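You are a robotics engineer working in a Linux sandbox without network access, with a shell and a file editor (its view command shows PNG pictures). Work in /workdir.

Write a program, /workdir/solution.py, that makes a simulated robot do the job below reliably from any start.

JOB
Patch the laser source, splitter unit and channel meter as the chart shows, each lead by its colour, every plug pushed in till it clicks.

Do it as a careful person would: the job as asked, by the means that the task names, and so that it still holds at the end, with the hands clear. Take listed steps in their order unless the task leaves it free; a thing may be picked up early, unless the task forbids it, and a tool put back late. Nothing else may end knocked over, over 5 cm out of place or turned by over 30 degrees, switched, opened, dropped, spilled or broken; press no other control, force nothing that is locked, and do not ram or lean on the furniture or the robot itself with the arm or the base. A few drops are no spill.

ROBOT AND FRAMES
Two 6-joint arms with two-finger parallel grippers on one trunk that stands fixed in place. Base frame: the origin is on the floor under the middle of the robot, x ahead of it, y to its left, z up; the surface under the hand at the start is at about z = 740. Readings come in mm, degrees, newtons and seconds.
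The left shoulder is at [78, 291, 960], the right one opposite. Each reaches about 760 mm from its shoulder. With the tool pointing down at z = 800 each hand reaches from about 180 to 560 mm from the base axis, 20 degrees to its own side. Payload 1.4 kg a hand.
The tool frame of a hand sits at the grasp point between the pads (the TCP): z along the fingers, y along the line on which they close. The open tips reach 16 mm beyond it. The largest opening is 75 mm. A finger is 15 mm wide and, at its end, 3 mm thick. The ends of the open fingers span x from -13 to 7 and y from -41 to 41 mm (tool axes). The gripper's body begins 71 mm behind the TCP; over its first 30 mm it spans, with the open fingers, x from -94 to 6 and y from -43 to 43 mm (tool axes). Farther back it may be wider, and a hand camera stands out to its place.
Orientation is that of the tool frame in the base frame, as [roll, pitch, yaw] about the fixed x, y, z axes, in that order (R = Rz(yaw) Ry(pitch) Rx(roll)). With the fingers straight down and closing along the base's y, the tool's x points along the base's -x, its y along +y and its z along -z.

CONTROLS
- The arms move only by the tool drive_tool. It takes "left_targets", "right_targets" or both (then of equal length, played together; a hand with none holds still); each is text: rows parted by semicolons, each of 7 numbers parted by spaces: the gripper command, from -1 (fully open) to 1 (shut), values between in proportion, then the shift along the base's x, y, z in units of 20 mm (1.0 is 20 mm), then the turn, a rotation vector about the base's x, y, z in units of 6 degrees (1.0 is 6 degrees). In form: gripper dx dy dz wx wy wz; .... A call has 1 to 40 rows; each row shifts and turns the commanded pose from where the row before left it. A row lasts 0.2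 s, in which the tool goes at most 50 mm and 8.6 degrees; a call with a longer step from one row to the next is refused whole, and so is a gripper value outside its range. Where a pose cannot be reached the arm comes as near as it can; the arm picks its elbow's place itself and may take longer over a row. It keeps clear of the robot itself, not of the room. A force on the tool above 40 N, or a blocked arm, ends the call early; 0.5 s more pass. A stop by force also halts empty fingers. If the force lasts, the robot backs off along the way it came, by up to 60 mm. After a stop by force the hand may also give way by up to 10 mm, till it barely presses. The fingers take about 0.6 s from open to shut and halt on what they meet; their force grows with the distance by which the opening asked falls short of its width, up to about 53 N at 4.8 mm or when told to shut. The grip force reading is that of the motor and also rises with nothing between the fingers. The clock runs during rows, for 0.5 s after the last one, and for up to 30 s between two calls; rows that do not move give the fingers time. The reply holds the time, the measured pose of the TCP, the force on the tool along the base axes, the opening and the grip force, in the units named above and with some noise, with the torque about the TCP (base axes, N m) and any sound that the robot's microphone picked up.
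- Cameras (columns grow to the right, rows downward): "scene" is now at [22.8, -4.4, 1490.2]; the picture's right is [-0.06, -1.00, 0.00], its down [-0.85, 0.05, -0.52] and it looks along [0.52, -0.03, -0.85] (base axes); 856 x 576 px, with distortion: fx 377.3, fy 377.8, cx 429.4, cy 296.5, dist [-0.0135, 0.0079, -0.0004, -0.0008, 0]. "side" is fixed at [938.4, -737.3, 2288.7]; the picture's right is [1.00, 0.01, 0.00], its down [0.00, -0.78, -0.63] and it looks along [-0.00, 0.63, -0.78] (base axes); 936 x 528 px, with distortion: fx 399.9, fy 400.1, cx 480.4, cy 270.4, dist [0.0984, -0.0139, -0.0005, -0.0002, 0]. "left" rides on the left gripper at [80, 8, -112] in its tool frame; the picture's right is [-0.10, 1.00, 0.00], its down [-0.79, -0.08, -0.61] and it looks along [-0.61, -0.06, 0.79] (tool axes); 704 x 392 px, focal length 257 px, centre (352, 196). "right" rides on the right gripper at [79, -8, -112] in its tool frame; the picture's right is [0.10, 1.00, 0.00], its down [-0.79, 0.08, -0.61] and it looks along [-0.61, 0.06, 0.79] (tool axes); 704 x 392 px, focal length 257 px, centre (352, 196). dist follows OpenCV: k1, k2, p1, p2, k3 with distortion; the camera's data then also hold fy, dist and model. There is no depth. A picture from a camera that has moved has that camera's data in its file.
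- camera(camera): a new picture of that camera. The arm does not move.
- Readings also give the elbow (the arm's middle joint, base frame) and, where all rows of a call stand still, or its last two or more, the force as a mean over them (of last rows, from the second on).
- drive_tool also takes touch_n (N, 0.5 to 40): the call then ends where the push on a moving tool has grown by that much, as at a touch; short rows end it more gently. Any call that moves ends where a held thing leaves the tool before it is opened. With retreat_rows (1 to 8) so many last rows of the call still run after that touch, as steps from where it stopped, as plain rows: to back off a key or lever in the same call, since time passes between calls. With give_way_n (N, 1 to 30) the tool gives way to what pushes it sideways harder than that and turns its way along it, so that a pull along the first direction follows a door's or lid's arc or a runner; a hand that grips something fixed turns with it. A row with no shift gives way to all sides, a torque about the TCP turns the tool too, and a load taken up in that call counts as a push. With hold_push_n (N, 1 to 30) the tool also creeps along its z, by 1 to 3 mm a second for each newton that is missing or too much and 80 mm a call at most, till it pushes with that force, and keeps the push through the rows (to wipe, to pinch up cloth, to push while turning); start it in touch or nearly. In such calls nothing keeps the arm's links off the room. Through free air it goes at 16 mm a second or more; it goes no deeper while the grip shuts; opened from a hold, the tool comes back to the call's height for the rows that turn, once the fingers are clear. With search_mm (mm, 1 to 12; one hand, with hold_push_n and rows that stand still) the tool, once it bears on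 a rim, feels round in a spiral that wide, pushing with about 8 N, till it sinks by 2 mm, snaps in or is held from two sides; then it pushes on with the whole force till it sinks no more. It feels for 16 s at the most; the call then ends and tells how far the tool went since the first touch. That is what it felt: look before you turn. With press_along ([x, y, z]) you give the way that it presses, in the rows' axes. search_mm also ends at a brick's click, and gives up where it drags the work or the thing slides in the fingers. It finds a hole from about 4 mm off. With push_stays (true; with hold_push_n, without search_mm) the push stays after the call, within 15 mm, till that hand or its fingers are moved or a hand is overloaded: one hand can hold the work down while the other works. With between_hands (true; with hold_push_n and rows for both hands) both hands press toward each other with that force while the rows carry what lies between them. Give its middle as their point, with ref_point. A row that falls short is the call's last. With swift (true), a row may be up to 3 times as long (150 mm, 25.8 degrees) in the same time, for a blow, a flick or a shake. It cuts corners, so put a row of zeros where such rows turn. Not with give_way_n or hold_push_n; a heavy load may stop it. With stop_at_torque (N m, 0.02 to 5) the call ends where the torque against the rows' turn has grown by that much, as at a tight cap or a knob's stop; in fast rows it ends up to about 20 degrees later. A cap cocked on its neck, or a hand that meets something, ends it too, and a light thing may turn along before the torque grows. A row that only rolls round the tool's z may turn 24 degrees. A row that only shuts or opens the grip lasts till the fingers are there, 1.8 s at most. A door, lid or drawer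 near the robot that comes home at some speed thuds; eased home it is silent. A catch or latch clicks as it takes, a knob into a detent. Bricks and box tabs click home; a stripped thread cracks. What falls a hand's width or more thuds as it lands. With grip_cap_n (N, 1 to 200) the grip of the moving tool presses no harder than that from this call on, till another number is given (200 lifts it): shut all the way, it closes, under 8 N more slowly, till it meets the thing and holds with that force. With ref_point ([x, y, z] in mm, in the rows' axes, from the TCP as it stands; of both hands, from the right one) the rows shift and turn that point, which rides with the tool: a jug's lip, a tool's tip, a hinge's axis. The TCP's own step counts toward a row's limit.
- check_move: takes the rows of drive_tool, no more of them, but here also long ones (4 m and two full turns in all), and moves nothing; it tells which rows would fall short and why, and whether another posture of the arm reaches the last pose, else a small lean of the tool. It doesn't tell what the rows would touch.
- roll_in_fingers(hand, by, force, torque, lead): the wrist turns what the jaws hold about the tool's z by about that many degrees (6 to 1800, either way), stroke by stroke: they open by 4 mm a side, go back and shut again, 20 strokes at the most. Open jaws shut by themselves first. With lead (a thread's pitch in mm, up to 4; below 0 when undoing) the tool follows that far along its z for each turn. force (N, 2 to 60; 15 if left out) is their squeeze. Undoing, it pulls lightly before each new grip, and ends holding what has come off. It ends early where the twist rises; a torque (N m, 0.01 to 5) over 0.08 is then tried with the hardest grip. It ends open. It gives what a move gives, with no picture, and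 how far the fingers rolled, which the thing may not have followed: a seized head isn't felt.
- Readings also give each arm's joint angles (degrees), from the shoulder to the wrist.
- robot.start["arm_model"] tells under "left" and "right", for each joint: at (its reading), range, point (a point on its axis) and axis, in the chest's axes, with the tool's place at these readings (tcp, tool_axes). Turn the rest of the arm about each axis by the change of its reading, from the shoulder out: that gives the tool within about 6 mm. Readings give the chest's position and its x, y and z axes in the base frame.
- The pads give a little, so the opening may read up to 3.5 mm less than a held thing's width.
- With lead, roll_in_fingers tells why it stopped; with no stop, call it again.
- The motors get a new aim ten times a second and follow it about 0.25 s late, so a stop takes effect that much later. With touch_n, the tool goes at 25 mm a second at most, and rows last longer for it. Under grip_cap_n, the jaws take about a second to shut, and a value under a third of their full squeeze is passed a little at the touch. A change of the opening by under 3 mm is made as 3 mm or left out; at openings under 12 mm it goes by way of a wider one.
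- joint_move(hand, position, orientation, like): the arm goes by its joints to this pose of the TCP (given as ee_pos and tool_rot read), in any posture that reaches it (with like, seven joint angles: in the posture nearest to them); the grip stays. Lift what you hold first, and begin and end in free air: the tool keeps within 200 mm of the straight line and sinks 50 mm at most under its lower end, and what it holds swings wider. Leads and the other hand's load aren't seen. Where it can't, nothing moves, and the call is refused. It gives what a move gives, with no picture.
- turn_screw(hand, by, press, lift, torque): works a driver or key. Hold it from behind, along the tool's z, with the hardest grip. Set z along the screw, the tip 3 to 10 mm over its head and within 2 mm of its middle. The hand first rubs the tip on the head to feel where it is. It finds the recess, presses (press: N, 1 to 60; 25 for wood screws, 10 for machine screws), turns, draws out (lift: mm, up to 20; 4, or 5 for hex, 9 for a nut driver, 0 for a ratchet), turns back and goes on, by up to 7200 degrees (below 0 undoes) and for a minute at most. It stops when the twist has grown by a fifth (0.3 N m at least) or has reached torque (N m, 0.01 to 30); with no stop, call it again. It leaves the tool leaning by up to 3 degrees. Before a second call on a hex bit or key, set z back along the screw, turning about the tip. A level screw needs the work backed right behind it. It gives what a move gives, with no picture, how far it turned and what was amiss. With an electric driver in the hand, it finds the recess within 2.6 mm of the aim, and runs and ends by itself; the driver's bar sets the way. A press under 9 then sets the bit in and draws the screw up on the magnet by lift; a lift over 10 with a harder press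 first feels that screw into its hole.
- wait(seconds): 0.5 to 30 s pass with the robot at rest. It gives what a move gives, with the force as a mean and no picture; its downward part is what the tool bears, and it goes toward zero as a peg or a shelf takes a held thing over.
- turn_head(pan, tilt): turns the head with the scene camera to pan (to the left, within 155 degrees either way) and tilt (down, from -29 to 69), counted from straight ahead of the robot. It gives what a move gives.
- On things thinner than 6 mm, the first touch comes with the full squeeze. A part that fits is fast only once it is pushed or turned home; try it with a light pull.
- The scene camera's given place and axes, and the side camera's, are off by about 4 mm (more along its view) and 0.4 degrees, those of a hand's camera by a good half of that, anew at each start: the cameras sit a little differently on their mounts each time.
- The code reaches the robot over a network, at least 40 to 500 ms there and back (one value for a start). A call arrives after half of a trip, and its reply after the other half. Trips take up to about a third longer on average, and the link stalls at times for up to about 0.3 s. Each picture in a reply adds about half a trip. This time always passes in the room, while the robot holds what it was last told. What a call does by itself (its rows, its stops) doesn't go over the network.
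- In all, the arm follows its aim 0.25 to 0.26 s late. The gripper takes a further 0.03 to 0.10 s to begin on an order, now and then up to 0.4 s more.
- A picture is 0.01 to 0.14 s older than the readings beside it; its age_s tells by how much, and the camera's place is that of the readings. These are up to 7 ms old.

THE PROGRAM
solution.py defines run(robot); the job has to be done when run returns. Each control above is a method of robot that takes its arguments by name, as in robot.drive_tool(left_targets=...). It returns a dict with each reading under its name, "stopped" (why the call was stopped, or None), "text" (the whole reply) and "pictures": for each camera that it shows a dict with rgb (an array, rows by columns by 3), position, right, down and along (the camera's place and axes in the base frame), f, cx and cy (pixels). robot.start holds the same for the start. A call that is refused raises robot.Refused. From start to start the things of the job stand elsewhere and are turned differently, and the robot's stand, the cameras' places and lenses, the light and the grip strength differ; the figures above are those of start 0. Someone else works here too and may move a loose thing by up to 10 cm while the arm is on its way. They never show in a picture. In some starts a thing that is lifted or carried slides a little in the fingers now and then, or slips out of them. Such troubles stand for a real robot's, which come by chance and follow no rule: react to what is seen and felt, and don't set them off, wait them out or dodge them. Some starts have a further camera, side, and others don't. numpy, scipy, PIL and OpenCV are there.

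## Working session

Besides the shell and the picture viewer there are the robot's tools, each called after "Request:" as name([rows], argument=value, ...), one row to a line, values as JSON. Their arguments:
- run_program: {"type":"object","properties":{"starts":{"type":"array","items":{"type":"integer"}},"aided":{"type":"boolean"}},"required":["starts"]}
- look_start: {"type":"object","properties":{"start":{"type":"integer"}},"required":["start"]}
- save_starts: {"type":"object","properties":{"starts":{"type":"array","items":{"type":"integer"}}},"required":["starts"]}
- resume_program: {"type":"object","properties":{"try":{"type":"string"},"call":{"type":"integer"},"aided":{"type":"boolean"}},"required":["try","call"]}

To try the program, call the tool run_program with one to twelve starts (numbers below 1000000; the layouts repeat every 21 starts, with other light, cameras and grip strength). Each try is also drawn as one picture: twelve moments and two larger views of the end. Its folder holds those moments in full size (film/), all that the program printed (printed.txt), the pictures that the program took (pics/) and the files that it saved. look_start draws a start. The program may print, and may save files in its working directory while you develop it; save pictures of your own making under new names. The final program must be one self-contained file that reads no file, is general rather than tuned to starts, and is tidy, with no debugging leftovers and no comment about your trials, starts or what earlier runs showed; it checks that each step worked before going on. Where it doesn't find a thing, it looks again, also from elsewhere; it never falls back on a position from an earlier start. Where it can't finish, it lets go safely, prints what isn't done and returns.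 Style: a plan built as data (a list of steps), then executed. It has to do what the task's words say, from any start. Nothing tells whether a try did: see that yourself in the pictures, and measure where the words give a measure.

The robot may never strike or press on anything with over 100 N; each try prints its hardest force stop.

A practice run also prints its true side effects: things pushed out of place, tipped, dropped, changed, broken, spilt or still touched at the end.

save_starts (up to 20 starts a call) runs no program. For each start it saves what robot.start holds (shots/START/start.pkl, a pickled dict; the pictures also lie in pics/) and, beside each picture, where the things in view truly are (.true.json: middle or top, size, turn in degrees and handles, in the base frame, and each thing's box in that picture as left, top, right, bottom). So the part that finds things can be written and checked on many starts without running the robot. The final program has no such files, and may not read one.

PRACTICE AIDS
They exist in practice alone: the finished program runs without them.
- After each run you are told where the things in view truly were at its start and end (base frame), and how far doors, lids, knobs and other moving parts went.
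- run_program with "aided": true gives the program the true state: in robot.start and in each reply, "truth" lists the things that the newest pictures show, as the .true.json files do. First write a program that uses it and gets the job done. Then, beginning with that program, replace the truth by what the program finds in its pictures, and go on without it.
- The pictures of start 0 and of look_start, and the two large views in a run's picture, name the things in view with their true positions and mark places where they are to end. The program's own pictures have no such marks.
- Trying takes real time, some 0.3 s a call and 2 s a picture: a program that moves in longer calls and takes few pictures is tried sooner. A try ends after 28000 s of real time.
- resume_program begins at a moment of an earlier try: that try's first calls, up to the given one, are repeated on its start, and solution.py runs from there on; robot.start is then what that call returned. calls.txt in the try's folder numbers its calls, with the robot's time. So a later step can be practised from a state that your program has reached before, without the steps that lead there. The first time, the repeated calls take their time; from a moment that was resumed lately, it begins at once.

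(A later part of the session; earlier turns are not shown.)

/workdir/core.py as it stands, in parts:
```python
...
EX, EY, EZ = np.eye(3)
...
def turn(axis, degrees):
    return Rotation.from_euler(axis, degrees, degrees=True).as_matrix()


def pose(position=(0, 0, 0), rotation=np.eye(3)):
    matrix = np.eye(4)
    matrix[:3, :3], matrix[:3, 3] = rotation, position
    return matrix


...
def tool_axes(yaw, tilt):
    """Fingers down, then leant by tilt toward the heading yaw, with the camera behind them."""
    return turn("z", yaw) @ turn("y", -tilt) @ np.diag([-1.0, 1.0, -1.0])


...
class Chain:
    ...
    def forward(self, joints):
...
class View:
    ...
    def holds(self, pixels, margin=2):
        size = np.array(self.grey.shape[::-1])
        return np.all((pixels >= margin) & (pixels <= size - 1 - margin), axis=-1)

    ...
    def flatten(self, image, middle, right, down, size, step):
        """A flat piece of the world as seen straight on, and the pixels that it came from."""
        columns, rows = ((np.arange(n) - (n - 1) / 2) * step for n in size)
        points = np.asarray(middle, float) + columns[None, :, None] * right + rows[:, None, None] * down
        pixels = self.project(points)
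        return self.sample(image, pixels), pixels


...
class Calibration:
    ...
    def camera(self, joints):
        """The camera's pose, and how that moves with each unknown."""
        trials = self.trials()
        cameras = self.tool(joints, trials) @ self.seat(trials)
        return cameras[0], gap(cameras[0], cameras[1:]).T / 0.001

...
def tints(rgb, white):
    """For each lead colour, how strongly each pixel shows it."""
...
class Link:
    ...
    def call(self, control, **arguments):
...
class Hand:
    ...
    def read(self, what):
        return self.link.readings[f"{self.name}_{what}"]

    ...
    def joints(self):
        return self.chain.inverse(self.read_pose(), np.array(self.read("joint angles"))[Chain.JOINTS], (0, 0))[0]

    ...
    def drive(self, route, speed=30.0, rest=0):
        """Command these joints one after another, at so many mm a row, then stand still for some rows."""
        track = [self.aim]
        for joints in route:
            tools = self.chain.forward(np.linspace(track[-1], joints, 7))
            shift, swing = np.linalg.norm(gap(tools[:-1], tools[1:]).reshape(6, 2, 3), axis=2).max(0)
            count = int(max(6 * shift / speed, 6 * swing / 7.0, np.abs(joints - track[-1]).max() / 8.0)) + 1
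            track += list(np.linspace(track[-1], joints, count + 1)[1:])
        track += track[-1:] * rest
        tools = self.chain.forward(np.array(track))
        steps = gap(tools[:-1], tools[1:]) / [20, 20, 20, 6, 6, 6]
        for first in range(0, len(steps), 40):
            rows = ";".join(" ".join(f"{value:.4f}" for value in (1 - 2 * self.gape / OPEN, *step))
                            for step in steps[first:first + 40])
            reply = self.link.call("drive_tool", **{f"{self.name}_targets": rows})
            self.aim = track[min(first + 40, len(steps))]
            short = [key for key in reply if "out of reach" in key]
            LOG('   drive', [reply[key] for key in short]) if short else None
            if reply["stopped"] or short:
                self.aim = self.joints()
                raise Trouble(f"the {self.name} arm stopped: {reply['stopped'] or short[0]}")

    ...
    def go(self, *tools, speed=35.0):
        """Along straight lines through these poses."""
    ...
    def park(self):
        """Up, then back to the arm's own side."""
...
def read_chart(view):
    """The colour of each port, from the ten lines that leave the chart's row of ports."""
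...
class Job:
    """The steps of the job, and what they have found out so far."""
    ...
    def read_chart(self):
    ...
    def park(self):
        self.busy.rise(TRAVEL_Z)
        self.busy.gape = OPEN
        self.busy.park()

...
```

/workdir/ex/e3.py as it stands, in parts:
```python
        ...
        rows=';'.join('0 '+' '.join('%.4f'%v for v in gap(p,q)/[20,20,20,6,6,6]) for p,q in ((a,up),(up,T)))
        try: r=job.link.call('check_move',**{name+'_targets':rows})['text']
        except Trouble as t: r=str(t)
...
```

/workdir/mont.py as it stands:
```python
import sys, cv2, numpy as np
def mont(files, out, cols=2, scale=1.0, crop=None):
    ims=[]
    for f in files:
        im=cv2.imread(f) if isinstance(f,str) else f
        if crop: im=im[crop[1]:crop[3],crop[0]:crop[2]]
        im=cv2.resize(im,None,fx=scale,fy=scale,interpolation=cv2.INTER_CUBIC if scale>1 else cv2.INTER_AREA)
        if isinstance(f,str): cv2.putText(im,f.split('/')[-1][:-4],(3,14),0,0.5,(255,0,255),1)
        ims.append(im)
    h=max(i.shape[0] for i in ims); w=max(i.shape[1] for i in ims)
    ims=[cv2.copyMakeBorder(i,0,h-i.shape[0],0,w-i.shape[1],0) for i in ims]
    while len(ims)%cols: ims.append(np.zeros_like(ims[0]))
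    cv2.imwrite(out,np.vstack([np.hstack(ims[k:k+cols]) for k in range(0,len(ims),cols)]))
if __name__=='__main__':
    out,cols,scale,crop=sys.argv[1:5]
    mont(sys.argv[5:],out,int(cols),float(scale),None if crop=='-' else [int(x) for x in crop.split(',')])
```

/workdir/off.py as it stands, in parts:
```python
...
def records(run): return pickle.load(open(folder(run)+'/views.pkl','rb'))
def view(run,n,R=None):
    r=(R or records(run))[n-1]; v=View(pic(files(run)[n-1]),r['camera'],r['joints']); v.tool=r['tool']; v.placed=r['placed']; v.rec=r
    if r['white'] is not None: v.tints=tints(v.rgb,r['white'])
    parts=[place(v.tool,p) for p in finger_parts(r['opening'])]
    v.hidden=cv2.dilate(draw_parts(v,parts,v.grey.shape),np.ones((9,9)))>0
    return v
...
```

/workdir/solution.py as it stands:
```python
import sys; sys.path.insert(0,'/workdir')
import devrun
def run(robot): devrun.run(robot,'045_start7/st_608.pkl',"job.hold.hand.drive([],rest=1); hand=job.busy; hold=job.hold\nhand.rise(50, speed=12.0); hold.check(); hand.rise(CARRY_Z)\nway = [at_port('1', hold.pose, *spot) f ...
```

Request:
resume_program(try="045_start7", call=608, aided=true)

```text
start 7: the program ran to its end; ended at 938 s after 110 calls; force stops 2, the hardest at 40 N; side effects: ps blue lead a is still touched; picture: runs/046_start7/film.png
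truly, at the start (base frame, mm): red test lead middle [283.0, 41.0, 742.0]; red test plug middle [286.0, 269.0, 745.0], turned -1.0 degrees; red test plug middle [280.0, -188.0, 745.0], turned 179.0 degrees; yellow test lead middle [404.0, 95.0, 743.0]; yellow test plug middle [456.0, 316.0, 745.0], turned -11.0 degrees; yellow test plug middle [348.0, -126.0, 745.0], turned 169.0 degrees; blue test lead middle [352.0, 144.0, 743.0]; blue test plug middle [311.0, 368.0, 745.0], turned 11.0 degrees; blue test plug middle [395.0, -79.0, 745.0], turned -172.0 degrees; green test lead middle [434.0, 133.0, 742.0]; green test plug middle [389.0, 357.0, 745.0], turned 11.0 degrees; green test plug middle [476.0, -91.0, 745.0], turned -171.0 degrees; orange test lead middle [496.0, -67.0, 742.0]; orange test plug middle [511.0, 161.0, 745.0], turned -4.0 degrees; orange test plug middle [481.0, -295.0, 745.0], turned 176.0 degrees; splice deck middle [360.0, -690.0, 746.0], turned -93.0 degrees
truly, at the end (base frame, mm): red test lead middle [280.0, 41.0, 742.0]; red test plug middle [286.0, 269.0, 745.0], turned -1.0 degrees; red test plug middle [280.0, -188.0, 745.0], turned 179.0 degrees; yellow test lead middle [376.0, 58.0, 760.0]; yellow test plug middle [356.0, -6.0, 749.0], turned -22.0 degrees; yellow test plug middle [488.0, 151.0, 782.0], turned -90.0 degrees; blue test lead middle [391.0, 7.0, 757.0]; blue test plug middle [465.0, 111.0, 783.0], turned -90.0 degrees; blue test plug middle [488.0, -147.0, 782.0], turned -90.0 degrees; green test lead middle [459.0, -39.0, 775.0]; green test plug middle [453.0, 84.0, 745.0], turned -67.0 degrees; green test plug middle [488.0, -185.0, 782.0], turned -90.0 degrees; orange test lead middle [411.0, -79.0,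 753.0]; orange test plug middle [488.0, 74.0, 782.0], turned -89.0 degrees; orange test plug middle [422.0, -296.0, 745.0], turned -173.0 degrees; patch chart middle [851.0, 24.0, 873.0], turned -92.0 degrees
```

```bash
cd /workdir; cat runs/046_start7/dev.txt | cut -c1-120; sed -E "s/ q \[[^]]*\]//; s/  +/ /g; s/\[ /[/g; s/ \]/]/g" runs/046_start7/drv.txt | awk 'NR<=50 || NR%2==0' | cut -c1-130
```

```text
[ 611 p  1   832]   hold 0.93 [-0.11 -0.09  1.35] 10.2 T(319 231 766 y102 t89 z761-771)
[ 614 p  1   840] [-41.97  38.07  53.85]
[ 718 p  1   938] home 4 missing ['OUT', '1', '3', '4', 'A', 'B'] cpu 2.68
609 r 30.0 aim-q [1.46 -1.2 4.04 -2.88 1.07 1.01] at [-187.1 159.4 16.3] lag [-14.6 -0.1 -7.4] F [-0.8, -2.4, 2.1]
610 r 12.0 aim-q [1.56 -2.4 3.8 -2.43 1.08 1.13] at [-188.2 156.1 37.8] lag [-13.6 3.5 4.8] F [0.4, -0.4, -0.5]
612 r 25.0 aim-q [1.64 -3.37 5.13 -3.3 1.02 1.25] at [-187.2 156.6 97.4] lag [-14.5 4.1 7.3] F [-3.8, -5.2, -1.3]
613 r 25.0 aim-q [0.94 -2.27 4.61 -1.64 0.03 1.08] at [-29.7 37. 100.8] lag [-12.2 0.9 -1.9] F [-5.2, -6.2, -1.3]
614 r 15.0 aim-q [1. -2.13 5.98 -2.4 0.22 1.] at [-26.6 40.7 63.3] lag [-15.4 -2.8 -9.3] F [-0.6, -0.1, 1.3]
615 r 6.0 aim-q [1.35 -1.21 4.48 1.12 0.11 1.47] at [-29.3 41.8 62.7] lag [-24.4 -7.6 -14.7] F [2.3, 2.6, 2.5]
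616 r 6.0 aim-q [1.36 -1.29 3.67 0.13 -0.15 1.42] at [-42.7 32.3 50.2] lag [-19.6 -1.3 -7.8] F [-0.4, -0.1, 0.1]
617 r 6.0 aim-q [1.32 -1.84 3.93 -1.11 0.19 1.42] at [-46.4 33.4 46.9] lag [-15.3 1.8 -2.3] F [-2.0, -3.9, -0.6]
618 r 6.0 aim-q [1.39 -2.23 4.62 -1.78 0.39 1.33] at [-43.4 36.4 50.8] lag [-15.2 2.2 -1.4] F [0.7, 1.4, -0.3]
619 r 6.0 aim-q [1.41 -2.66 4.69 -1.79 0.58 1.22] at [-43.1 37.1 49.] lag [-14.5 2.6 2.5] F [-3.2, -4.2, 0.1]
620 r 6.0 aim-q [1.42 -2.4 3.83 -0.98 0.67 1.15] at [-42.7 37.6 51.1] lag [-14.2 2.8 3.8] F [2.0, 1.4, -0.5]
621 r 6.0 aim-q [1.34 -2.5 3.81 -1.12 0.68 1.03] at [-43.4 37.9 51.8] lag [-13. 2.8 5.] F [-0.6, -0.7, -0.7]
622 r 6.0 aim-q [1.5 -2.61 4.33 -1.52 0.77 0.95] at [-41. 37.7 54.5] lag [-14.4 3.2 3.7] F [2.1, 4.1, -1.7]
623 r 3.0 aim-q [1.28 -2.73 4.08 -1.34 0.72 0.92] at [-43. 38.5 54.6] lag [-12.4 2.4 6.] F [-1.0, -1.2, -0.6]
624 r 3.0 aim-q [1.29 -2.95 4.62 -1.54 0.69 0.9] at [-42.1 39.3 57.8] lag [-13.3 1.6 5.4] F [0.2, -0.4, -1.0]
625 r 3.0 aim-q [1.25 -3.01 4.59 -1.58 0.71 0.9] at [-42.7 39.2 59.4] lag [-12.7 1.7 6.1] F [-1.8, -2.7, -0.1]
626 r 3.0 aim-q [1.26 -2.8 4.55 -1.64 0.68 0.87] at [-42.5 39.3 63.7] lag [-12.9 1.6 4.3] F [0.3, 0.4, -0.4]
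627 r 3.0 aim-q [1.3 -2.82 4.35 -1.51 0.73 0.95] at [-42.6 38.6 65.] lag [-12.8 2.3 5.5] F [-0.3, -1.1, -0.7]
628 r 3.0 aim-q [1.27 -3.1 4.74 -1.76 0.75 0.94] at [-42.8 39.1 66.7] lag [-12.6 1.8 6.2] F [0.6, -0.5, -0.2]
629 r 3.0 aim-q [1.29 -3.08 4.97 -1.8 0.8 0.97] at [-42.1 39.7 70.5] lag [-13.3 1.2 4.9] F [0.7, -0.6, -0.3]
630 r 3.0 aim-q [1.28 -3.16 5.03 -1.86 0.72 0.92] at [-42.2 39.5 72.6] lag [-13.2 1.4 5.3] F [0.5, -0.2, -0.2]
631 r 3.0 aim-q [1.3 -2.96 5.18 -2.2 0.73 0.94] at [-42.1 39.3 72.4] lag [-13.3 1.6 3.] F [1.1, 0.9, -1.0]
632 r 3.0 aim-q [1.3 -2.77 5.22 -2.14 0.74 0.92] at [-41.5 40.1 72.2] lag [-13.9 0.8 0.8] F [1.5, 1.1, -0.2]
633 r 3.0 aim-q [1.26 -2.54 5.25 -2.25 0.73 0.95] at [-41.6 40.6 71.9] lag [-13.8 0.3 -1.3] F [-1.7, -3.4, 0.0]
634 r 3.0 aim-q [1.31 -2.41 5.24 -2.27 0.82 1.04] at [-41.3 40.5 70.5] lag [-14.2 0.3 -2.4] F [-0.6, -0.8, 0.2]
635 r 3.0 aim-q [1.3 -2.28 5.16 -2.21 0.78 1.] at [-41.2 40.7 68.9] lag [-14.3 0.1 -3.3] F [-2.7, -3.0, 0.2]
636 r 3.0 aim-q [1.3 -2.27 5.44 -2.4 0.75 0.97] at [-40.7 41.2 67.9] lag [-14.9 -0.4 -4.7] F [0.1, -1.5, 0.2]
637 r 3.0 aim-q [1.32 -2.2 5.53 -2.4 0.75 0.9] at [-40.3 41.5 66.6] lag [-15.4 -0.9 -5.8] F [-0.3, -0.5, 0.6]
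638 r 3.0 aim-q [1.31 -2.03 5.2 -2.27 0.72 0.95] at [-40.7 41. 64.1] lag [-15.1 -0.4 -5.7] F [0.6, 1.6, -0.5]
639 r 3.0 aim-q [1.47 -1.89 4.98 -2.25 0.81 0.98] at [-40. 39.6 61.7] lag [-15.7 1. -5.8] F [-2.7, -3.5, 0.2]
640 r 3.0 aim-q [1.35 -1.96 4.84 -2.08 0.77 1.03] at [-40.9 40.1 58.] lag [-14.8 0.4 -4.6] F [-0.4, -0.4, 0.6]
641 r 3.0 aim-q [1.49 -2.06 5.13 -2.14 0.76 1.04] at [-39.3 39.8 56.1] lag [-16.5 0.7 -5.1] F [3.0, 4.4, -0.6]
642 r 3.0 aim-q [1.31 -2.01 5.14 -2.16 0.8 0.99] at [-40.7 41.3 54.1] lag [-15.2 -0.8 -5.6] F [0.2, 0.6, 0.4]
643 r 3.0 aim-q [1.28 -2.16 5.43 -2.39 0.71 0.92] at [-40.7 41.4 51.5] lag [-15.3 -1.1 -5.4] F [0.1, 0.1, 1.2]
644 r 3.0 aim-q [1.29 -1.98 5.15 -2.28 0.71 0.94] at [-40.9 41. 49.3] lag [-15.1 -0.7 -5.7] F [0.3, -0.7, 0.6]
645 r 3.0 aim-q [1.28 -2.06 5.21 -2.27 0.71 0.92] at [-40.9 41.2 46.4] lag [-15.1 -0.9 -5.3] F [0.3, 0.5, 0.8]
646 r 3.0 aim-q [1.25 -2.1 5.28 -2.32 0.69 0.89] at [-41.1 41.4 43.9] lag [-15. -1.2 -5.2] F [0.2, -0.2, 0.6]
647 r 3.0 aim-q [1.28 -2.3 5.13 -1.96 0.71 0.92] at [-40.9 41.2 44.1] lag [-15.2 -1. -3.] F [-1.2, -1.1, 0.1]
648 r 3.0 aim-q [1.3 -2.59 5.19 -1.9 0.68 0.94] at [-40.8 40.6 44.1] lag [-15.1 -0.4 -0.6] F [-0.4, -1.7, 0.0]
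649 r 3.0 aim-q [1.3 -2.7 5.1 -1.81 0.71 0.96] at [-41.2 40.4 45.1] lag [-14.7 -0.1 0.9] F [-0.2, -1.2, 0.3]
650 r 3.0 aim-q [1.26 -2.99 5. -1.67 0.76 0.98] at [-42.1 40.1 44.4] lag [-13.8 0.1 4.] F [-2.0, -4.1, 0.2]
651 r 3.0 aim-q [1.23 -3.04 4.8 -1.61 0.71 0.95] at [-42.8 39.4 45.4] lag [-13.1 0.8 5.5] F [1.9, 2.4, -1.1]
652 r 3.0 aim-q [1.29 -3.01 4.72 -1.59 0.69 0.9] at [-42.5 38.9 47.8] lag [-13.4 1.4 5.5] F [-1.9, -3.2, -1.1]
653 r 3.0 aim-q [1.4 -3.09 5.06 -1.84 0.7 0.92] at [-41.4 38.4 51.1] lag [-14.5 1.8 4.7] F [-1.1, -1.4, -0.4]
654 r 3.0 aim-q [1.35 -3.21 5.13 -1.93 0.71 0.89] at [-42. 38.5 52.6] lag [-13.9 1.7 5.6] F [-2.4, -1.8, -0.3]
655 r 3.0 aim-q [1.33 -2.5 4.77 -1.78 0.76 1.02] at [-41.7 41.9 57.8] lag [-14.1 1. 0.6] F [-2.7, -4.9, -0.9]
656 r 3.0 aim-q [1.46 -2.45 5.47 -2.01 0.84 1.2] at [-39.4 45.5 61.9] lag [-16.4 0. -3.4] F [-3.4, -5.0, -0.6]
657 r 3.0 aim-q [1.45 -2.36 4.93 -1.68 0.87 1.22] at [-40.2 47.3 60.1] lag [-15.5 0.9 -1.7] F [-1.1, -2.4, -0.8]
658 r 3.0 aim-q [1.45 -2.54 5.45 -2.01 0.88 1.22] at [-39.8 50.2 60.7] lag [-15.8 0.6 -2.3] F [-2.1, -3.1, 0.8]
659 r 3.0 aim-q [1.48 -2.78 5.95 -2.37 0.93 1.27] at [-39.6 52.8 60.7] lag [-15.8 0.8 -2.2] F [-4.4, -5.9, 1.1]
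661 r 3.0 aim-q [1.48 -3.08 6.51 -2.64 0.95 1.27] at [-39.2 58.2 60.5] lag [-15.9 0.9 -2.] F [-2.7, -2.9, 0.0]
663 r 3.0 aim-q [1.29 -3.83 6.85 -2.91 0.89 1.05] at [-41.7 58.2 54.6] lag [-13.5 0.7 3.8] F [3.1, 2.6, -0.5]
665 r 3.0 aim-q [1.2 -3.8 6.82 -2.88 0.77 0.83] at [-42.2 53.7 54.8] lag [-13.6 -0.5 3.4] F [4.0, 5.6, -0.9]
667 r 3.0 aim-q [1.07 -3.22 5.76 -2.41 0.6 0.8] at [-43.9 48.1 55.4] lag [-12.5 -0.6 2.8] F [1.9, 3.2, 0.2]
669 r 3.0 aim-q [1.1 -2.98 5.39 -2.24 0.46 0.83] at [-43.7 42.1 55.9] lag [-13. -0.1 2.1] F [1.4, 3.7, -0.1]
671 r 3.0 aim-q [1.08 -3. 5.27 -2.24 0.32 0.67] at [-44.1 36.6 55.2] lag [-12.9 -0. 2.7] F [1.0, 2.5, 0.0]
673 r 3.0 aim-q [1.13 -2.85 5.05 -2.06 0.27 0.77] at [-43.7 31. 55.7] lag [-13.6 0.2 2.1] F [1.3, 2.5, -0.1]
675 r 3.0 aim-q [1.06 -2.98 5.27 -2.25 0.15 0.67] at [-44. 26.3 55.5] lag [-13.6 -0.4 2.2] F [1.7, 2.3, -0.9]
677 r 3.0 aim-q [1.12 -2.72 4.73 -1.89 0.21 0.84] at [-44.1 20.3 55.5] lag [-13.7 0.2 2.2] F [0.9, 1.6, 0.1]
679 r 3.0 aim-q [1.16 -2.44 4.35 -1.61 0.24 0.95] at [-44.1 19.9 56.4] lag [-13.8 0.6 1.3] F [-3.1, -3.0, -0.5]
681 r 3.0 aim-q [1.33 -1.84 4.18 -1.43 0.43 1.2] at [-42.3 25. 61.3] lag [-15.5 0.6 -3.4] F [-1.8, -1.9, 0.7]
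683 r 3.0 aim-q [1.39 -1.86 4.11 -1.32 0.61 1.26] at [-42.2 29.9 60.7] lag [-15.5 1. -2.8] F [-1.6, -2.8, -0.2]
685 r 3.0 aim-q [1.44 -2.23 4.84 -1.72 0.74 1.2] at [-41.4 35.6 60.6] lag [-16.1 0.5 -2.6] F [0.3, 0.3, -0.1]
687 r 3.0 aim-q [1.38 -2.47 5.34 -2.03 0.86 1.13] at [-44.3 39.4 60.5] lag [-15.8 -0.9 -2.5] F [1.2, 1.1, -1.6]
689 r 3.0 aim-q [1.5 -2.77 5. -1.94 0.89 1.35] at [-49.9 36.6 55.7] lag [-15.3 1.4 2.1] F [2.5, 2.2, 0.0]
691 r 3.0 aim-q [1.5 -2.72 4.71 -1.73 0.87 1.42] at [-55.1 36.1 54.9] lag [-15.1 1.5 2.9] F [1.5, 2.4, -0.8]
693 r 3.0 aim-q [1.46 -2.54 4.53 -1.68 0.95 1.41] at [-60.7 36.3 55.7] lag [-14.7 0.9 2.1] F [3.6, 4.0, -0.8]
695 r 3.0 aim-q [1.41 -2.28 3.98 -1.55 0.95 1.21] at [-62. 35.5 55.3] lag [-13.3 1.7 2.4] F [-1.0, -1.1, -0.2]
697 r 3.0 aim-q [1.2 -1.9 4.29 -1.39 0.75 1.04] at [-56.2 39.3 61.] lag [-14.2 -1.8 -3.1] F [-1.3, -1.0, -1.3]
699 r 3.0 aim-q [1.08 -2.16 4.89 -1.78 0.54 0.93] at [-51.2 40.4 61.5] lag [-14.1 -2.5 -3.6] F [-2.0, -2.6, 0.0]
701 r 3.0 aim-q [1.1 -2.17 4.95 -1.89 0.32 0.92] at [-45.7 39.6 61.8] lag [-14.5 -1.4 -3.9] F [-1.7, -1.1, -0.1]
703 r 3.0 aim-q [1.02 -2.08 4.76 -1.76 0.21 0.88] at [-41.2 39.9 61.9] lag [-13.9 -1.3 -4.] F [-1.3, -1.6, -0.3]
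705 r 3.0 aim-q [1.05 -2.32 5.15 -1.88 0.21 0.92] at [-35.6 40.1 61.5] lag [-14.4 -1.2 -3.6] F [-2.1, -0.8, 0.6]
707 r 3.0 aim-q [1.04 -2.7 5.91 -2.38 0.22 0.94] at [-30.3 40.7 61.4] lag [-14.5 -1.3 -3.5] F [-1.1, -2.5, -0.1]
709 r 3.0 aim-q [0.82 -2.78 6.03 -2.86 0.21 0.81] at [-27.9 41.2 60.5] lag [-11.8 -1.3 -2.7] F [-2.0, -1.6, 0.4]
711 r 3.0 aim-q [0.87 -3.31 7.06 -3.5 0.51 0.96] at [-27.5 41.9 60.] lag [-12.1 -2.1 -2.2] F [4.2, 5.1, -0.9]
713 r 3.0 aim-q [1.11 -3.44 6.24 -2.54 0.66 1.23] at [-31.4 39.7 55.2] lag [-13.5 -0.7 2.5] F [2.3, 2.2, 0.2]
715 r 3.0 aim-q [1.33 -3.06 5.64 -2.35 0.79 1.31] at [-35.7 37.5 55.7] lag [-14.4 1. 2.] F [1.2, 1.8, -0.3]
717 r 3.0 aim-q [1.27 -3.09 5.6 -2.32 0.78 1.24] at [-41.3 37.8 55.3] lag [-14. 0.2 2.3] F [4.1, 4.8, -0.5]
```

```bash
cd /workdir && cat > ex/sync.py <<'E'
import sys; sys.path.insert(0,'/workdir')
import devrun
from devrun import *
def run(robot):
    job=Job(robot)
    for h in job.hands.values():
        def wig(tag):
            lags=[]
            for s in (3,-6,3):
                h.drive([h.aim+s*np.array([1,1,1,1,1,1.])],10); lags.append(h.aim-h.joints())
            LOG(tag,h.name,(lags[1]+lags[2])/2,(lags[2]-lags[1])/2)
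        h.go(pose((-100,h.side*150,130),tool_axes(0,30))); wig('plain')
        h.aim=h.aim+[1,-2,4,-2,1,1]; wig('desync')
        t=h.chain.forward(h.aim); t0=job.link.readings['time']
        r=job.link.call('joint_move',hand=h.name,position=t[:3,3].round(2).tolist(),orientation=Rotation.from_matrix(t[:3,:3]).as_euler('xyz',degrees=True).round(2).tolist(),like=list(h.read('joint angles')))
        LOG(r['text'][:900].replace('\n',' | '),r['time']-t0,h.aim-h.joints()); wig('after')
        h.gape=20; h.drive([],rest=4)
        r=job.link.call('drive_tool',**{h.name+'_targets':'0.5 0 0 0 0 0 0'}); LOG(r['text'][:700].replace('\n',' | '))
        LOG(job.link.call('check_move',**{h.name+'_targets':'0.5 0 0 0 0 0 0; 0.5 30 0 0 0 0 0'})['text'][:600])
        h.park()
E
cp ex/sync.py solution.py
```

```text
(no output)
```

Request:
run_program(starts=[7], aided=true)

```text
start 7: the program ran to its end; ended at 63 s after 32 calls; force stops 0; side effects: none; picture: runs/047_start7/film.png
truly, at the start (base frame, mm): red test lead middle [283.0, 41.0, 742.0]; red test plug middle [286.0, 269.0, 745.0], turned -1.0 degrees; red test plug middle [280.0, -188.0, 745.0], turned 179.0 degrees; yellow test lead middle [404.0, 95.0, 743.0]; yellow test plug middle [456.0, 316.0, 745.0], turned -11.0 degrees; yellow test plug middle [348.0, -126.0, 745.0], turned 169.0 degrees; blue test lead middle [352.0, 144.0, 743.0]; blue test plug middle [311.0, 368.0, 745.0], turned 11.0 degrees; blue test plug middle [395.0, -79.0, 745.0], turned -172.0 degrees; green test lead middle [434.0, 133.0, 742.0]; green test plug middle [389.0, 357.0, 745.0], turned 11.0 degrees; green test plug middle [476.0, -91.0, 745.0], turned -171.0 degrees; orange test lead middle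 [496.0, -67.0, 742.0]; orange test plug middle [511.0, 161.0, 745.0], turned -4.0 degrees; orange test plug middle [481.0, -295.0, 745.0], turned 176.0 degrees; splice deck middle [360.0, -690.0, 746.0], turned -93.0 degrees
truly, at the end (base frame, mm): red test lead middle [283.0, 41.0, 742.0]; red test plug middle [286.0, 269.0, 745.0], turned -1.0 degrees; red test plug middle [280.0, -188.0, 745.0], turned 179.0 degrees; yellow test lead middle [404.0, 95.0, 743.0]; yellow test plug middle [456.0, 316.0, 745.0], turned -11.0 degrees; yellow test plug middle [348.0, -126.0, 745.0], turned 169.0 degrees; blue test lead middle [352.0, 144.0, 743.0]; blue test plug middle [311.0, 368.0, 745.0], turned 11.0 degrees; blue test plug middle [395.0, -79.0, 745.0], turned -172.0 degrees; green test lead middle [434.0, 133.0, 742.0]; green test plug middle [389.0, 357.0, 745.0], turned 11.0 degrees; green test plug middle [476.0, -91.0, 745.0], turned -171.0 degrees; orange test lead middle [496.0, -67.0, 742.0]; orange test plug middle [511.0, 161.0, 745.0], turned -4.0 degrees; orange test plug middle [481.0, -295.0, 745.0], turned 176.0 degrees; splice deck middle [360.0, -690.0, 746.0], turned -93.0 degrees
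```

```bash
cd /workdir; cat runs/047_start7/dev.txt | cut -c1-900
```

```text
[   4 p  0    10] plain left [ 0.07 -0.08  0.47 -0.2   0.15  0.17] [ 0.07  0.24  0.38 -0.12  0.13  0.02]
[   7 p  0    16] desync left [ 1.03 -2.19  4.17 -2.29  1.1   1.1 ] [0.16 0.57 0.02 0.29 0.15 0.28]
[   8 p  0    17] time: 17.3 | left_ee_pos: [386.3, 152.6, 862.4] | left_tool_rot: [179.5, 29.8, 179.9] | left_ft_force: [2.4, -1.1, 0.1] | left_moment: [0.01, 0.04, -0.03] | left_opening: 75.0 | left_finger_force: 0.2 | left_joint angles: [27.8, 10.1, 0.0, 123.4, 19.9, 103.9, 24.6] | left_elbow: [119.1, 269.0, 1219.9] | right_ee_pos: [273.7, -445.3, 986.7] | right_tool_rot: [-179.0, 0.1, 179.8] | right_ft_force: [-0.3, 0.4, -0.4] | right_moment: [0.0, -0.05, 0.03] | right_opening: 75.0 | right_finger_force: 0.2 | right_joint angles: [-29.0, 4.6, 0.0, 98.2, 76.6, 90.8, -28.8] | right_elbow: [96.1, -320.0, 1223.2] | chest position: [0.1, -0.1, 960.1] | chest axes: [[1.0, 0.0, 0.0], [0.0, 1.0, 0.0], [0.0, 0.0, 1.0]] | head pan, tilt: [7.3, 59.2] 0.9 [ 0.13 -0.47  0.28 -0.38  0.28  0.2 ]
[  11 p  0    24] after left [ 0.11  0.03 -0.05 -0.07  0.12  0.32] [0.13 0.38 0.1  0.46 0.3  0.22]
[  13 p  0    27] time: 27.0 | left_ee_pos: [388.2, 152.2, 866.0] | left_tool_rot: [180.0, 30.7, -179.8] | left_ft_force: [-0.1, 0.3, 0.6] | left_mean force: [-0.12, 0.15, 0.37] | left_moment: [0.0, -0.01, -0.01] | left_opening: 20.1 | left_finger_force: 0.0 | left_joint angles: [27.7, 9.4, 0.0, 123.6, 19.3, 103.8, 24.5] | left_elbow: [116.1, 270.0, 1220.0] | right_ee_pos: [273.7, -445.3, 986.7] | right_tool_rot: [-179.0, 0.1, 179.8] | right_ft_force: [-0.2, -0.5, -0.6] | right_mean force: [-0.16, 0.03, 0.1] | right_moment: [-0.02, 0.01, -0.01] | right_opening: 75.0 | right_finger_force: 0.1 | right_joint angles: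 [-29.0, 4.6, 0.0, 98.2, 76.6, 90.8, -28.8] | right_elbow: [96.1, -320.0, 1223.2] | left joints allow a turn about the tool's z of: [150
[  14 p  0    27] left hand would fall short: row 2 (row 2: the arm can't take that pose from this posture; short by 344.0 mm and 0.0 degrees; no clear posture reaches the last pose from here)
[  20 p  0    41] plain right [ 0.12 -0.14 -0.04 -0.01 -0.15  0.01] [0.27 0.58 0.11 0.38 0.38 0.28]
[  23 p  0    48] desync right [ 1.01 -2.26  4.32 -2.3   0.99  0.94] [0.25 0.59 0.09 0.21 0.2  0.26]
[  24 p  0    49] time: 48.9 | left_ee_pos: [229.6, 389.8, 989.8] | left_tool_rot: [179.8, -0.1, -179.8] | left_ft_force: [-0.3, 0.0, -0.2] | left_moment: [0.02, -0.01, 0.01] | left_opening: 20.1 | left_finger_force: 0.0 | left_joint angles: [-22.6, -8.8, 0.0, 110.4, 78.3, 90.2, -22.5] | left_elbow: [41.0, 291.9, 1221.2] | right_ee_pos: [386.5, -152.8, 862.4] | right_tool_rot: [-179.6, 29.9, 179.9] | right_ft_force: [2.5, -0.4, -1.0] | right_moment: [-0.01, 0.02, 0.0] | right_opening: 75.0 | right_finger_force: 0.1 | right_joint angles: [27.7, 10.1, 0.0, 123.5, 19.6, 103.8, 24.6] | right_elbow: [119.2, -269.0, 1220.0] | chest position: [0.1, -0.1, 960.1] | chest axes: [[1.0, 0.0, 0.0], [0.0, 1.0, 0.0], [0.0, 0.0, 1.0]] | head pan, tilt: [7.3, 59.2] 1.0 [ 0.17 -0.41  0.18 -0.22  0.26  0.09]
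[  27 p  0    56] after right [-0.17  0.12 -0.18 -0.1  -0.1  -0.05] [0.21 0.32 0.18 0.38 0.2  0.14]
[  29 p  0    58] time: 58.5 | left_ee_pos: [229.8, 389.8, 990.3] | left_tool_rot: [179.8, 0.0, -179.8] | left_ft_force: [-1.5, 0.2, -0.8] | left_mean force: [-0.55, -0.51, -0.6] | left_moment: [0.0, -0.04, 0.02] | left_opening: 20.1 | left_finger_force: 0.0 | left_joint angles: [-22.7, -8.8, 0.0, 110.4, 78.3, 90.2, -22.5] | left_elbow: [41.0, 291.9, 1221.2] | right_ee_pos: [387.3, -152.1, 865.1] | right_tool_rot: [-179.9, 30.5, 179.7] | right_ft_force: [1.0, 0.6, 0.8] | right_mean force: [0.54, -0.16, 0.22] | right_moment: [0.01, 0.0, 0.01] | right_opening: 19.6 | right_finger_force: 0.0 | right_joint angles: [27.9, 9.5, 0.0, 123.7, 19.3, 104.0, 24.8] | right_elbow: [116.0, -270.0, 1220.0] | right joints allow a turn about the tool's z of: [90.0
[  30 p  0    58] right hand would fall short: row 2 (row 2: the arm is stretched; short by 344.0 mm and 0.0 degrees; no clear posture reaches the last pose from here)
```

```bash
cd /workdir; python3 t_ent.py 045 | awk '/mean/{p=1} p' | cut -c1-130; python3 t_ent.py 045 | awk '/^045/{print $1,$3}' | sort | uniq -c | tr '\n' ';'; echo; head -8 runs/045_start20/dev.txt | cut -c1-150; grep -B6 -A6 TROUBLE runs/045_start12/dev.txt | cut -c1-150; grep -h "  depth" runs/04[45]*/dev.txt | sed -E 's/.*depth (\w+) ([0-9.]+) \[ *([-0-9.]+).*T\(([0-9]+) .*/\4 \3/' | grep -v depth | awk '{a[$1]=a[$1]" "$2} END{for(k in a) print k,a[k]}' | cut -c1-700
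```

```text
54 mean [-0.49 -0.03  0.37 -0.18  0.78  0.71  3.62  0.04 -0.1 ] sd [0.78 0.13 0.3  1.37 0.08 0.99 1.21 0.77 0.94]
z~sz [-0.53  0.1 ] 0.9246830018916942
z~sz,x [-0.54  0.01  0.06] 0.9245576661972693
z~sz,pitch,x [-0.57 -0.06 -0.    0.12] 0.9210033899959856
y~sy [-1.05  0.01] 0.7594148523040587
[[-1.63  0.67  2.3 ]
 [-0.59  1.77  0.04]
 [-1.63 -1.16 -0.25]
 [-4.91 -0.37  0.29]
 [-5.04  0.06 -5.14]
 [-1.74 -0.16 -1.79]
 [-1.83  1.07 -0.59]
 [-1.68  1.62 -1.04]
 [-4.42 -0.21 -3.43]
 [-0.29  1.83 -1.33]
 [ 1.41 -1.09  0.49]
 [-3.74  0.03 -1.6 ]
 [-0.81  1.29  1.46]
 [-1.26  1.86 -1.07]
 [-1.48  0.9   1.36]
 [ 2.29  0.89  1.13]
 [ 0.11  0.44  0.57]
 [ 1.08  0.25  0.12]
 [-0.42  0.1   0.96]
 [-0.98 -0.49  2.27]
 [-2.04 -1.58 -1.28]]
      6 045_start11 0;      1 045_start11 1;      2 045_start11 2;      8 045_start12 0;      2 045_start12 1;      1 045_start12 2;      6 045_start2 0;      1 045_start2 1;      1 045_start2 2;      1 045_start2 5;      7 045_start20 0;      3 045_start20 1;      4 045_start3 0;      5 045_start3 1;      1 045_start3 5;      7 045_start7 0;      1 045_start7 1;      2 045_start7 3;
[  17 p  8    19] cal left [512.13  76.81 739.39] 8 ['OUT', 'IN', '1', '2', '3', '4', 'A', 'B', 'C', 'D']
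[  21 p 10    24] TROUBLE3 read_chart the chart cannot be read
[  38 p 18    46] cal right [519.03  73.99 738.78] 8 ['OUT', 'IN', '1', '2', '3', '4', 'A', 'B', 'C', 'D']
[  40 p 19    50] plan 
[  49 p 23    64] plan 2(6,131)
[  51 p 24    70]  fetch orange 2 [  5.86 132.85   4.88] 92 T(512 180 745 y93 t90 z740-750)
[  55 p 25    81]  fetch orange A [  30.28 -379.78    5.01] -85 right Grip(tilt=30, skew=24, lean=0, along=-22.5) 2.5 T(531 -277 745 y-85 t90 z740-750
[  58 p 26    84]   low 1.0 [  28.39 -379.39    6.1 ]
[ 290 p 82   428]   opening 10.1
[ 292 p 83   430]   hold 0.74 [-0.78 -1.22  3.3 ] 10.1 T(359 430 770 y84 t90 z765-775)
[ 300 p 84   442]   hold 0.69 [-0.25  0.7   0.1 ] 10.1 T(479 291 792 y1 t92 z786-798)
[ 309 p 88   450]    near [0.  0.3] [-3.61  1.6   6.76]
[ 316 p 90   458]   enter [0. 0.] [-1.12  5.52 -0.35] [ 1.43  5.44 -6.23] T(486 290 775 y0 t134 z752-799)
[ 321 p 91   466]   hold 0.37 [ -0.49   9.26 -15.53] 10.1 T(474 287 783 y0 t135 z759-806)
[ 321 p 91   466] TROUBLE OUT the yellow plug has slipped in the fingers
[ 323 p 91   470]   move to [-76.   156.09   4.9 ] 0.27 0.0
[ 331 p 91   480]   laid T(422 283 760 y0 t131 z738-783)
[ 336 p 92   487]  fetch yellow OUT [-58.36 165.81   5.17] 3 left Grip(tilt=35, skew=0, lean=0, along=-22.5) 0.1 T(419 289 745 y3 t97 z737-754)
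[ 339 p 93   491]   low 0.99 [-59.21 165.84   7.49]
[ 345 p 94   498]   touch share 0.95 miss [-0.2   1.91 -0.1 ] [-58.24 165.78   7.47] True T(419 289 745 y3 t97 z737-754)
[ 346 p 94   500]   opening 10.1
438  9.18 8.95 8.76 8.91 9.68 9.14 8.3 9.27 9.05 8.75 8.96 9.05 8.83 8.93 9.66 8.99 8.41 9.4 9.43 9.44
456  5.13
466  -3.57
479  -0.63 8.75
482  3.18 4.84
483  8.75
485  5.85 5.46
487  5.86 6.74
488  9.42 8.58 8.3 8.3 8.92 8.76 9.05 9.34 9.71 9.21 9.5 8.39 8.7 8.21 9.04 8.88 8.96 9.44 9.75 9.41 9.16 8.76 8.13 8.56 8.99 8.73 9.02 9.56 9.99 8.76 8.85 8.38 7.66 8.42 8.8 8.53 9.12 9.34 9.2 9.53 9.02 8.8 8.02 8.88 8.84 8.75 9.06 9.53 9.49 9.27 9. 8.45 7.75 8.67 8.9 8.75 9.04 9.46 9.67 9.42 9.19 8.62 7.61 9.17 8.82 8.75 9.14 9.28 9.64 9.45 8.96 8.7 7.94 9.02 8.88 8.75 9.23 9.56 9.56 9.19 9.19 9.29 8.86 10.11 9.3 9.04 8.8 9.51 10.07 9.29 9.19 8.8 7.67 9.43 8.78 8.69 9.08 9.29 8.98 9.36 9.39 8.58 7.4 9.16 8.96 8.76 9. 9.24 9.4 8.97 9.13 8.31 8.18 9.35 8.85 8.73 9.32 10.13 9.86 8.75 8.91 8.06 8.72 9.01 9.14 9.15 9.53 8.75 9.25 8.51 8.85 8.48 7.86 8.82 9.67 8.68 8.8 8.96 8.85 8.18 8.67 8.95 8
```

```bash
cd /workdir && python3 off.py 045_start20 9,10,19 3 0.9; python3 - <<'E'
from off import *
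R=records('045_start20')
for n in (9,10,19):
    v=view('045_start20',n,R); print(n,v.placed,v.camera[:3,3],read_chart(v))
    face,pixels=v.flatten(v.rgb,(340,-50,140),-EY,-turn("y",25)@EZ,(640,220),1.0)
    cv2.imwrite(f'v/f{n}.png',np.clip(face[:,:,::-1],0,255).astype(np.uint8))
a=cv2.imread('v/a.png'); f=np.hstack([cv2.imread(f'v/f{n}.png') for n in (9,10,19)]); f=cv2.resize(f,(a.shape[1],220)); cv2.imwrite('v/a.png',np.vstack([a,f]))
E
```

```text
9 False [-43.31 -40.95 259.21] None
10 False [-80.31  16.85 277.75] None
19 False [ -23.28 -100.53  233.6 ] {'OUT': 'yellow', 'IN': 'yellow', '1': 'blue', '2': 'orange', '3': 'green', '4': 'red', 'A': 'orange', 'B': 'red', 'C': 'blue', 'D': 'green'}
```

View /workdir/v/a.png

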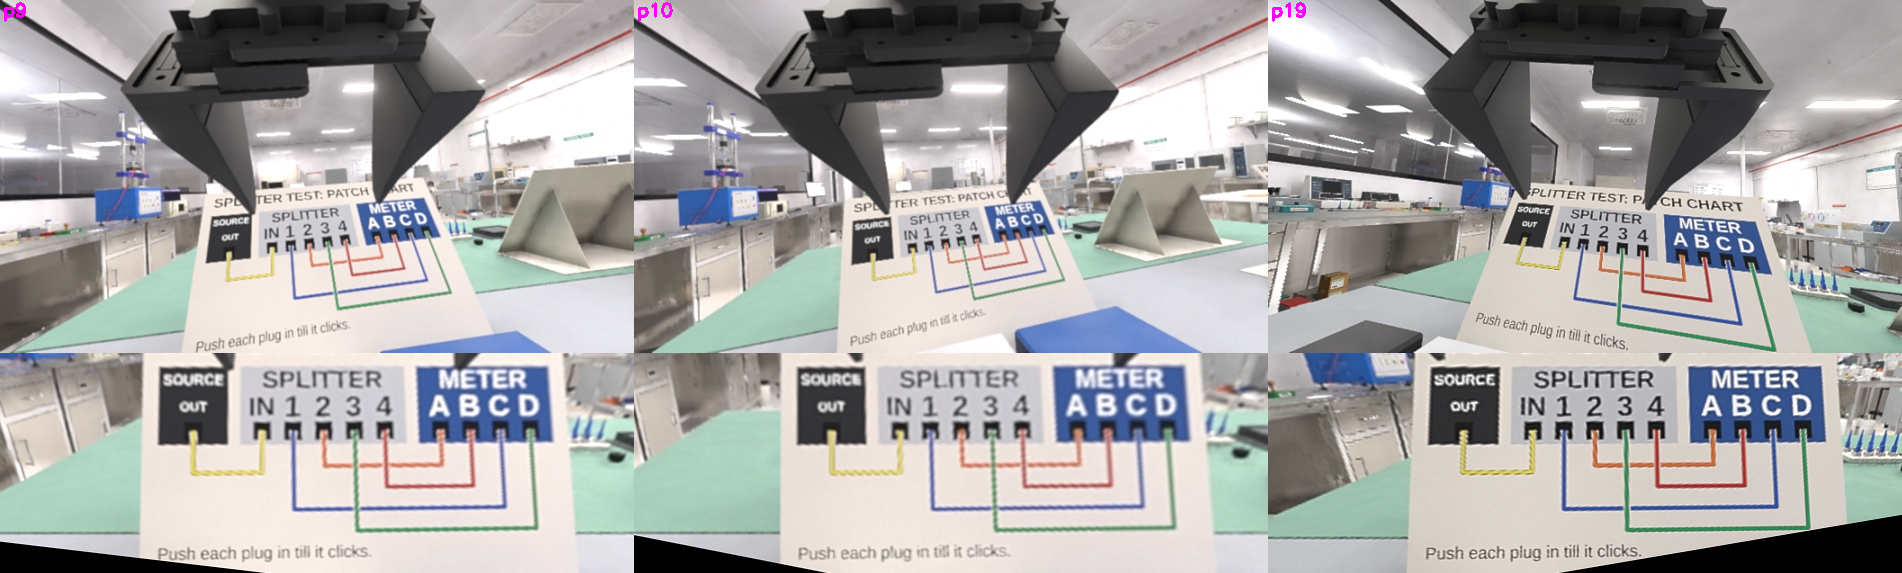

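```bash
cd /workdir && cat > t_chart.py <<'E'
from off import *
def dbg(view):
    face, pixels = view.flatten(view.rgb, (340, -50, 140), -EY, -turn("y", 25) @ EZ, (640, 220), 1.0)
    face = cv2.blur(face, (1, 5))
    paper = cv2.medianBlur(np.clip(face, 1, 255).astype(np.uint8), 15).astype(np.float32) + 1
    stripes = tints(100 * face / paper, np.ones(3))
    strongest = np.max(list(stripes.values()), axis=0) * view.holds(pixels)
    peaks = (strongest > 6) & (strongest == cv2.dilate(strongest, np.ones((1, 15))))
    names = np.array(list(stripes))[np.argmax(list(stripes.values()), axis=0)]
    for r in range(112,132,3):
        print(r,' '.join(f'{c}{names[r,c][0]}{strongest[r,c]:.0f}' for c in np.nonzero(peaks[r])[0]))
R=records('045_start20')
for n in (9,10): dbg(view('045_start20',n,R))
E
python3 t_chart.py
```

```text
112 17b7 194y36 264y31 296b28 328o34 343o25 368o25 378o24 389r26 404o23 418o23 427o22 444o26 476r26 507b22 537g11
115 18b8 194y37 264y33 296b29 329o14 340o9 358g20 369r6 379o6 389r24 444r7 477r27 507b22 537g11
118 19b6 195y47 208y22 220y23 231y23 242y24 253y25 264y37 296b29 358g20 389r23 477r27 507b21 538g11
121 196y29 208y23 220y22 231y21 242y20 253y19 263y19 296b28 359g17 390r28 477r27 508b21 538g12
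124 296b28 359g17 390r29 477r26 508b22 538g12
127 19r11 296b28 359g17 390r28 477r26 508b22 538g12
130 296b29 359g18 390r31 401r7 412r8 424r9 436r10 448r9 461r11 477r33 508b22 538g12
112 199y30 269y28 300b24 332o25 347o22 379o21 393r17 412o20 423o19 433o20 447o19 480r19 511b14 541g8
115 199y31 269y28 300b23 332r10 362g16 393r17 480r19 511b14 541g8
118 200y38 213y18 237y19 250y20 267y32 300b24 362g13 393r17 480r19 511b14 541g8
121 201y23 219y17 236y16 253y14 268y14 300b24 362g12 393r21 480r18 511b14 541g8
124 300b23 363g11 393r21 481r17 511b14 542g8
127 300b22 363g12 393r21 481r17 511b15 542g8
130 300b23 363g12 394r24 413r8 423r8 433r9 444r9 455r10 470r13 480r27 512b15 542g8
```

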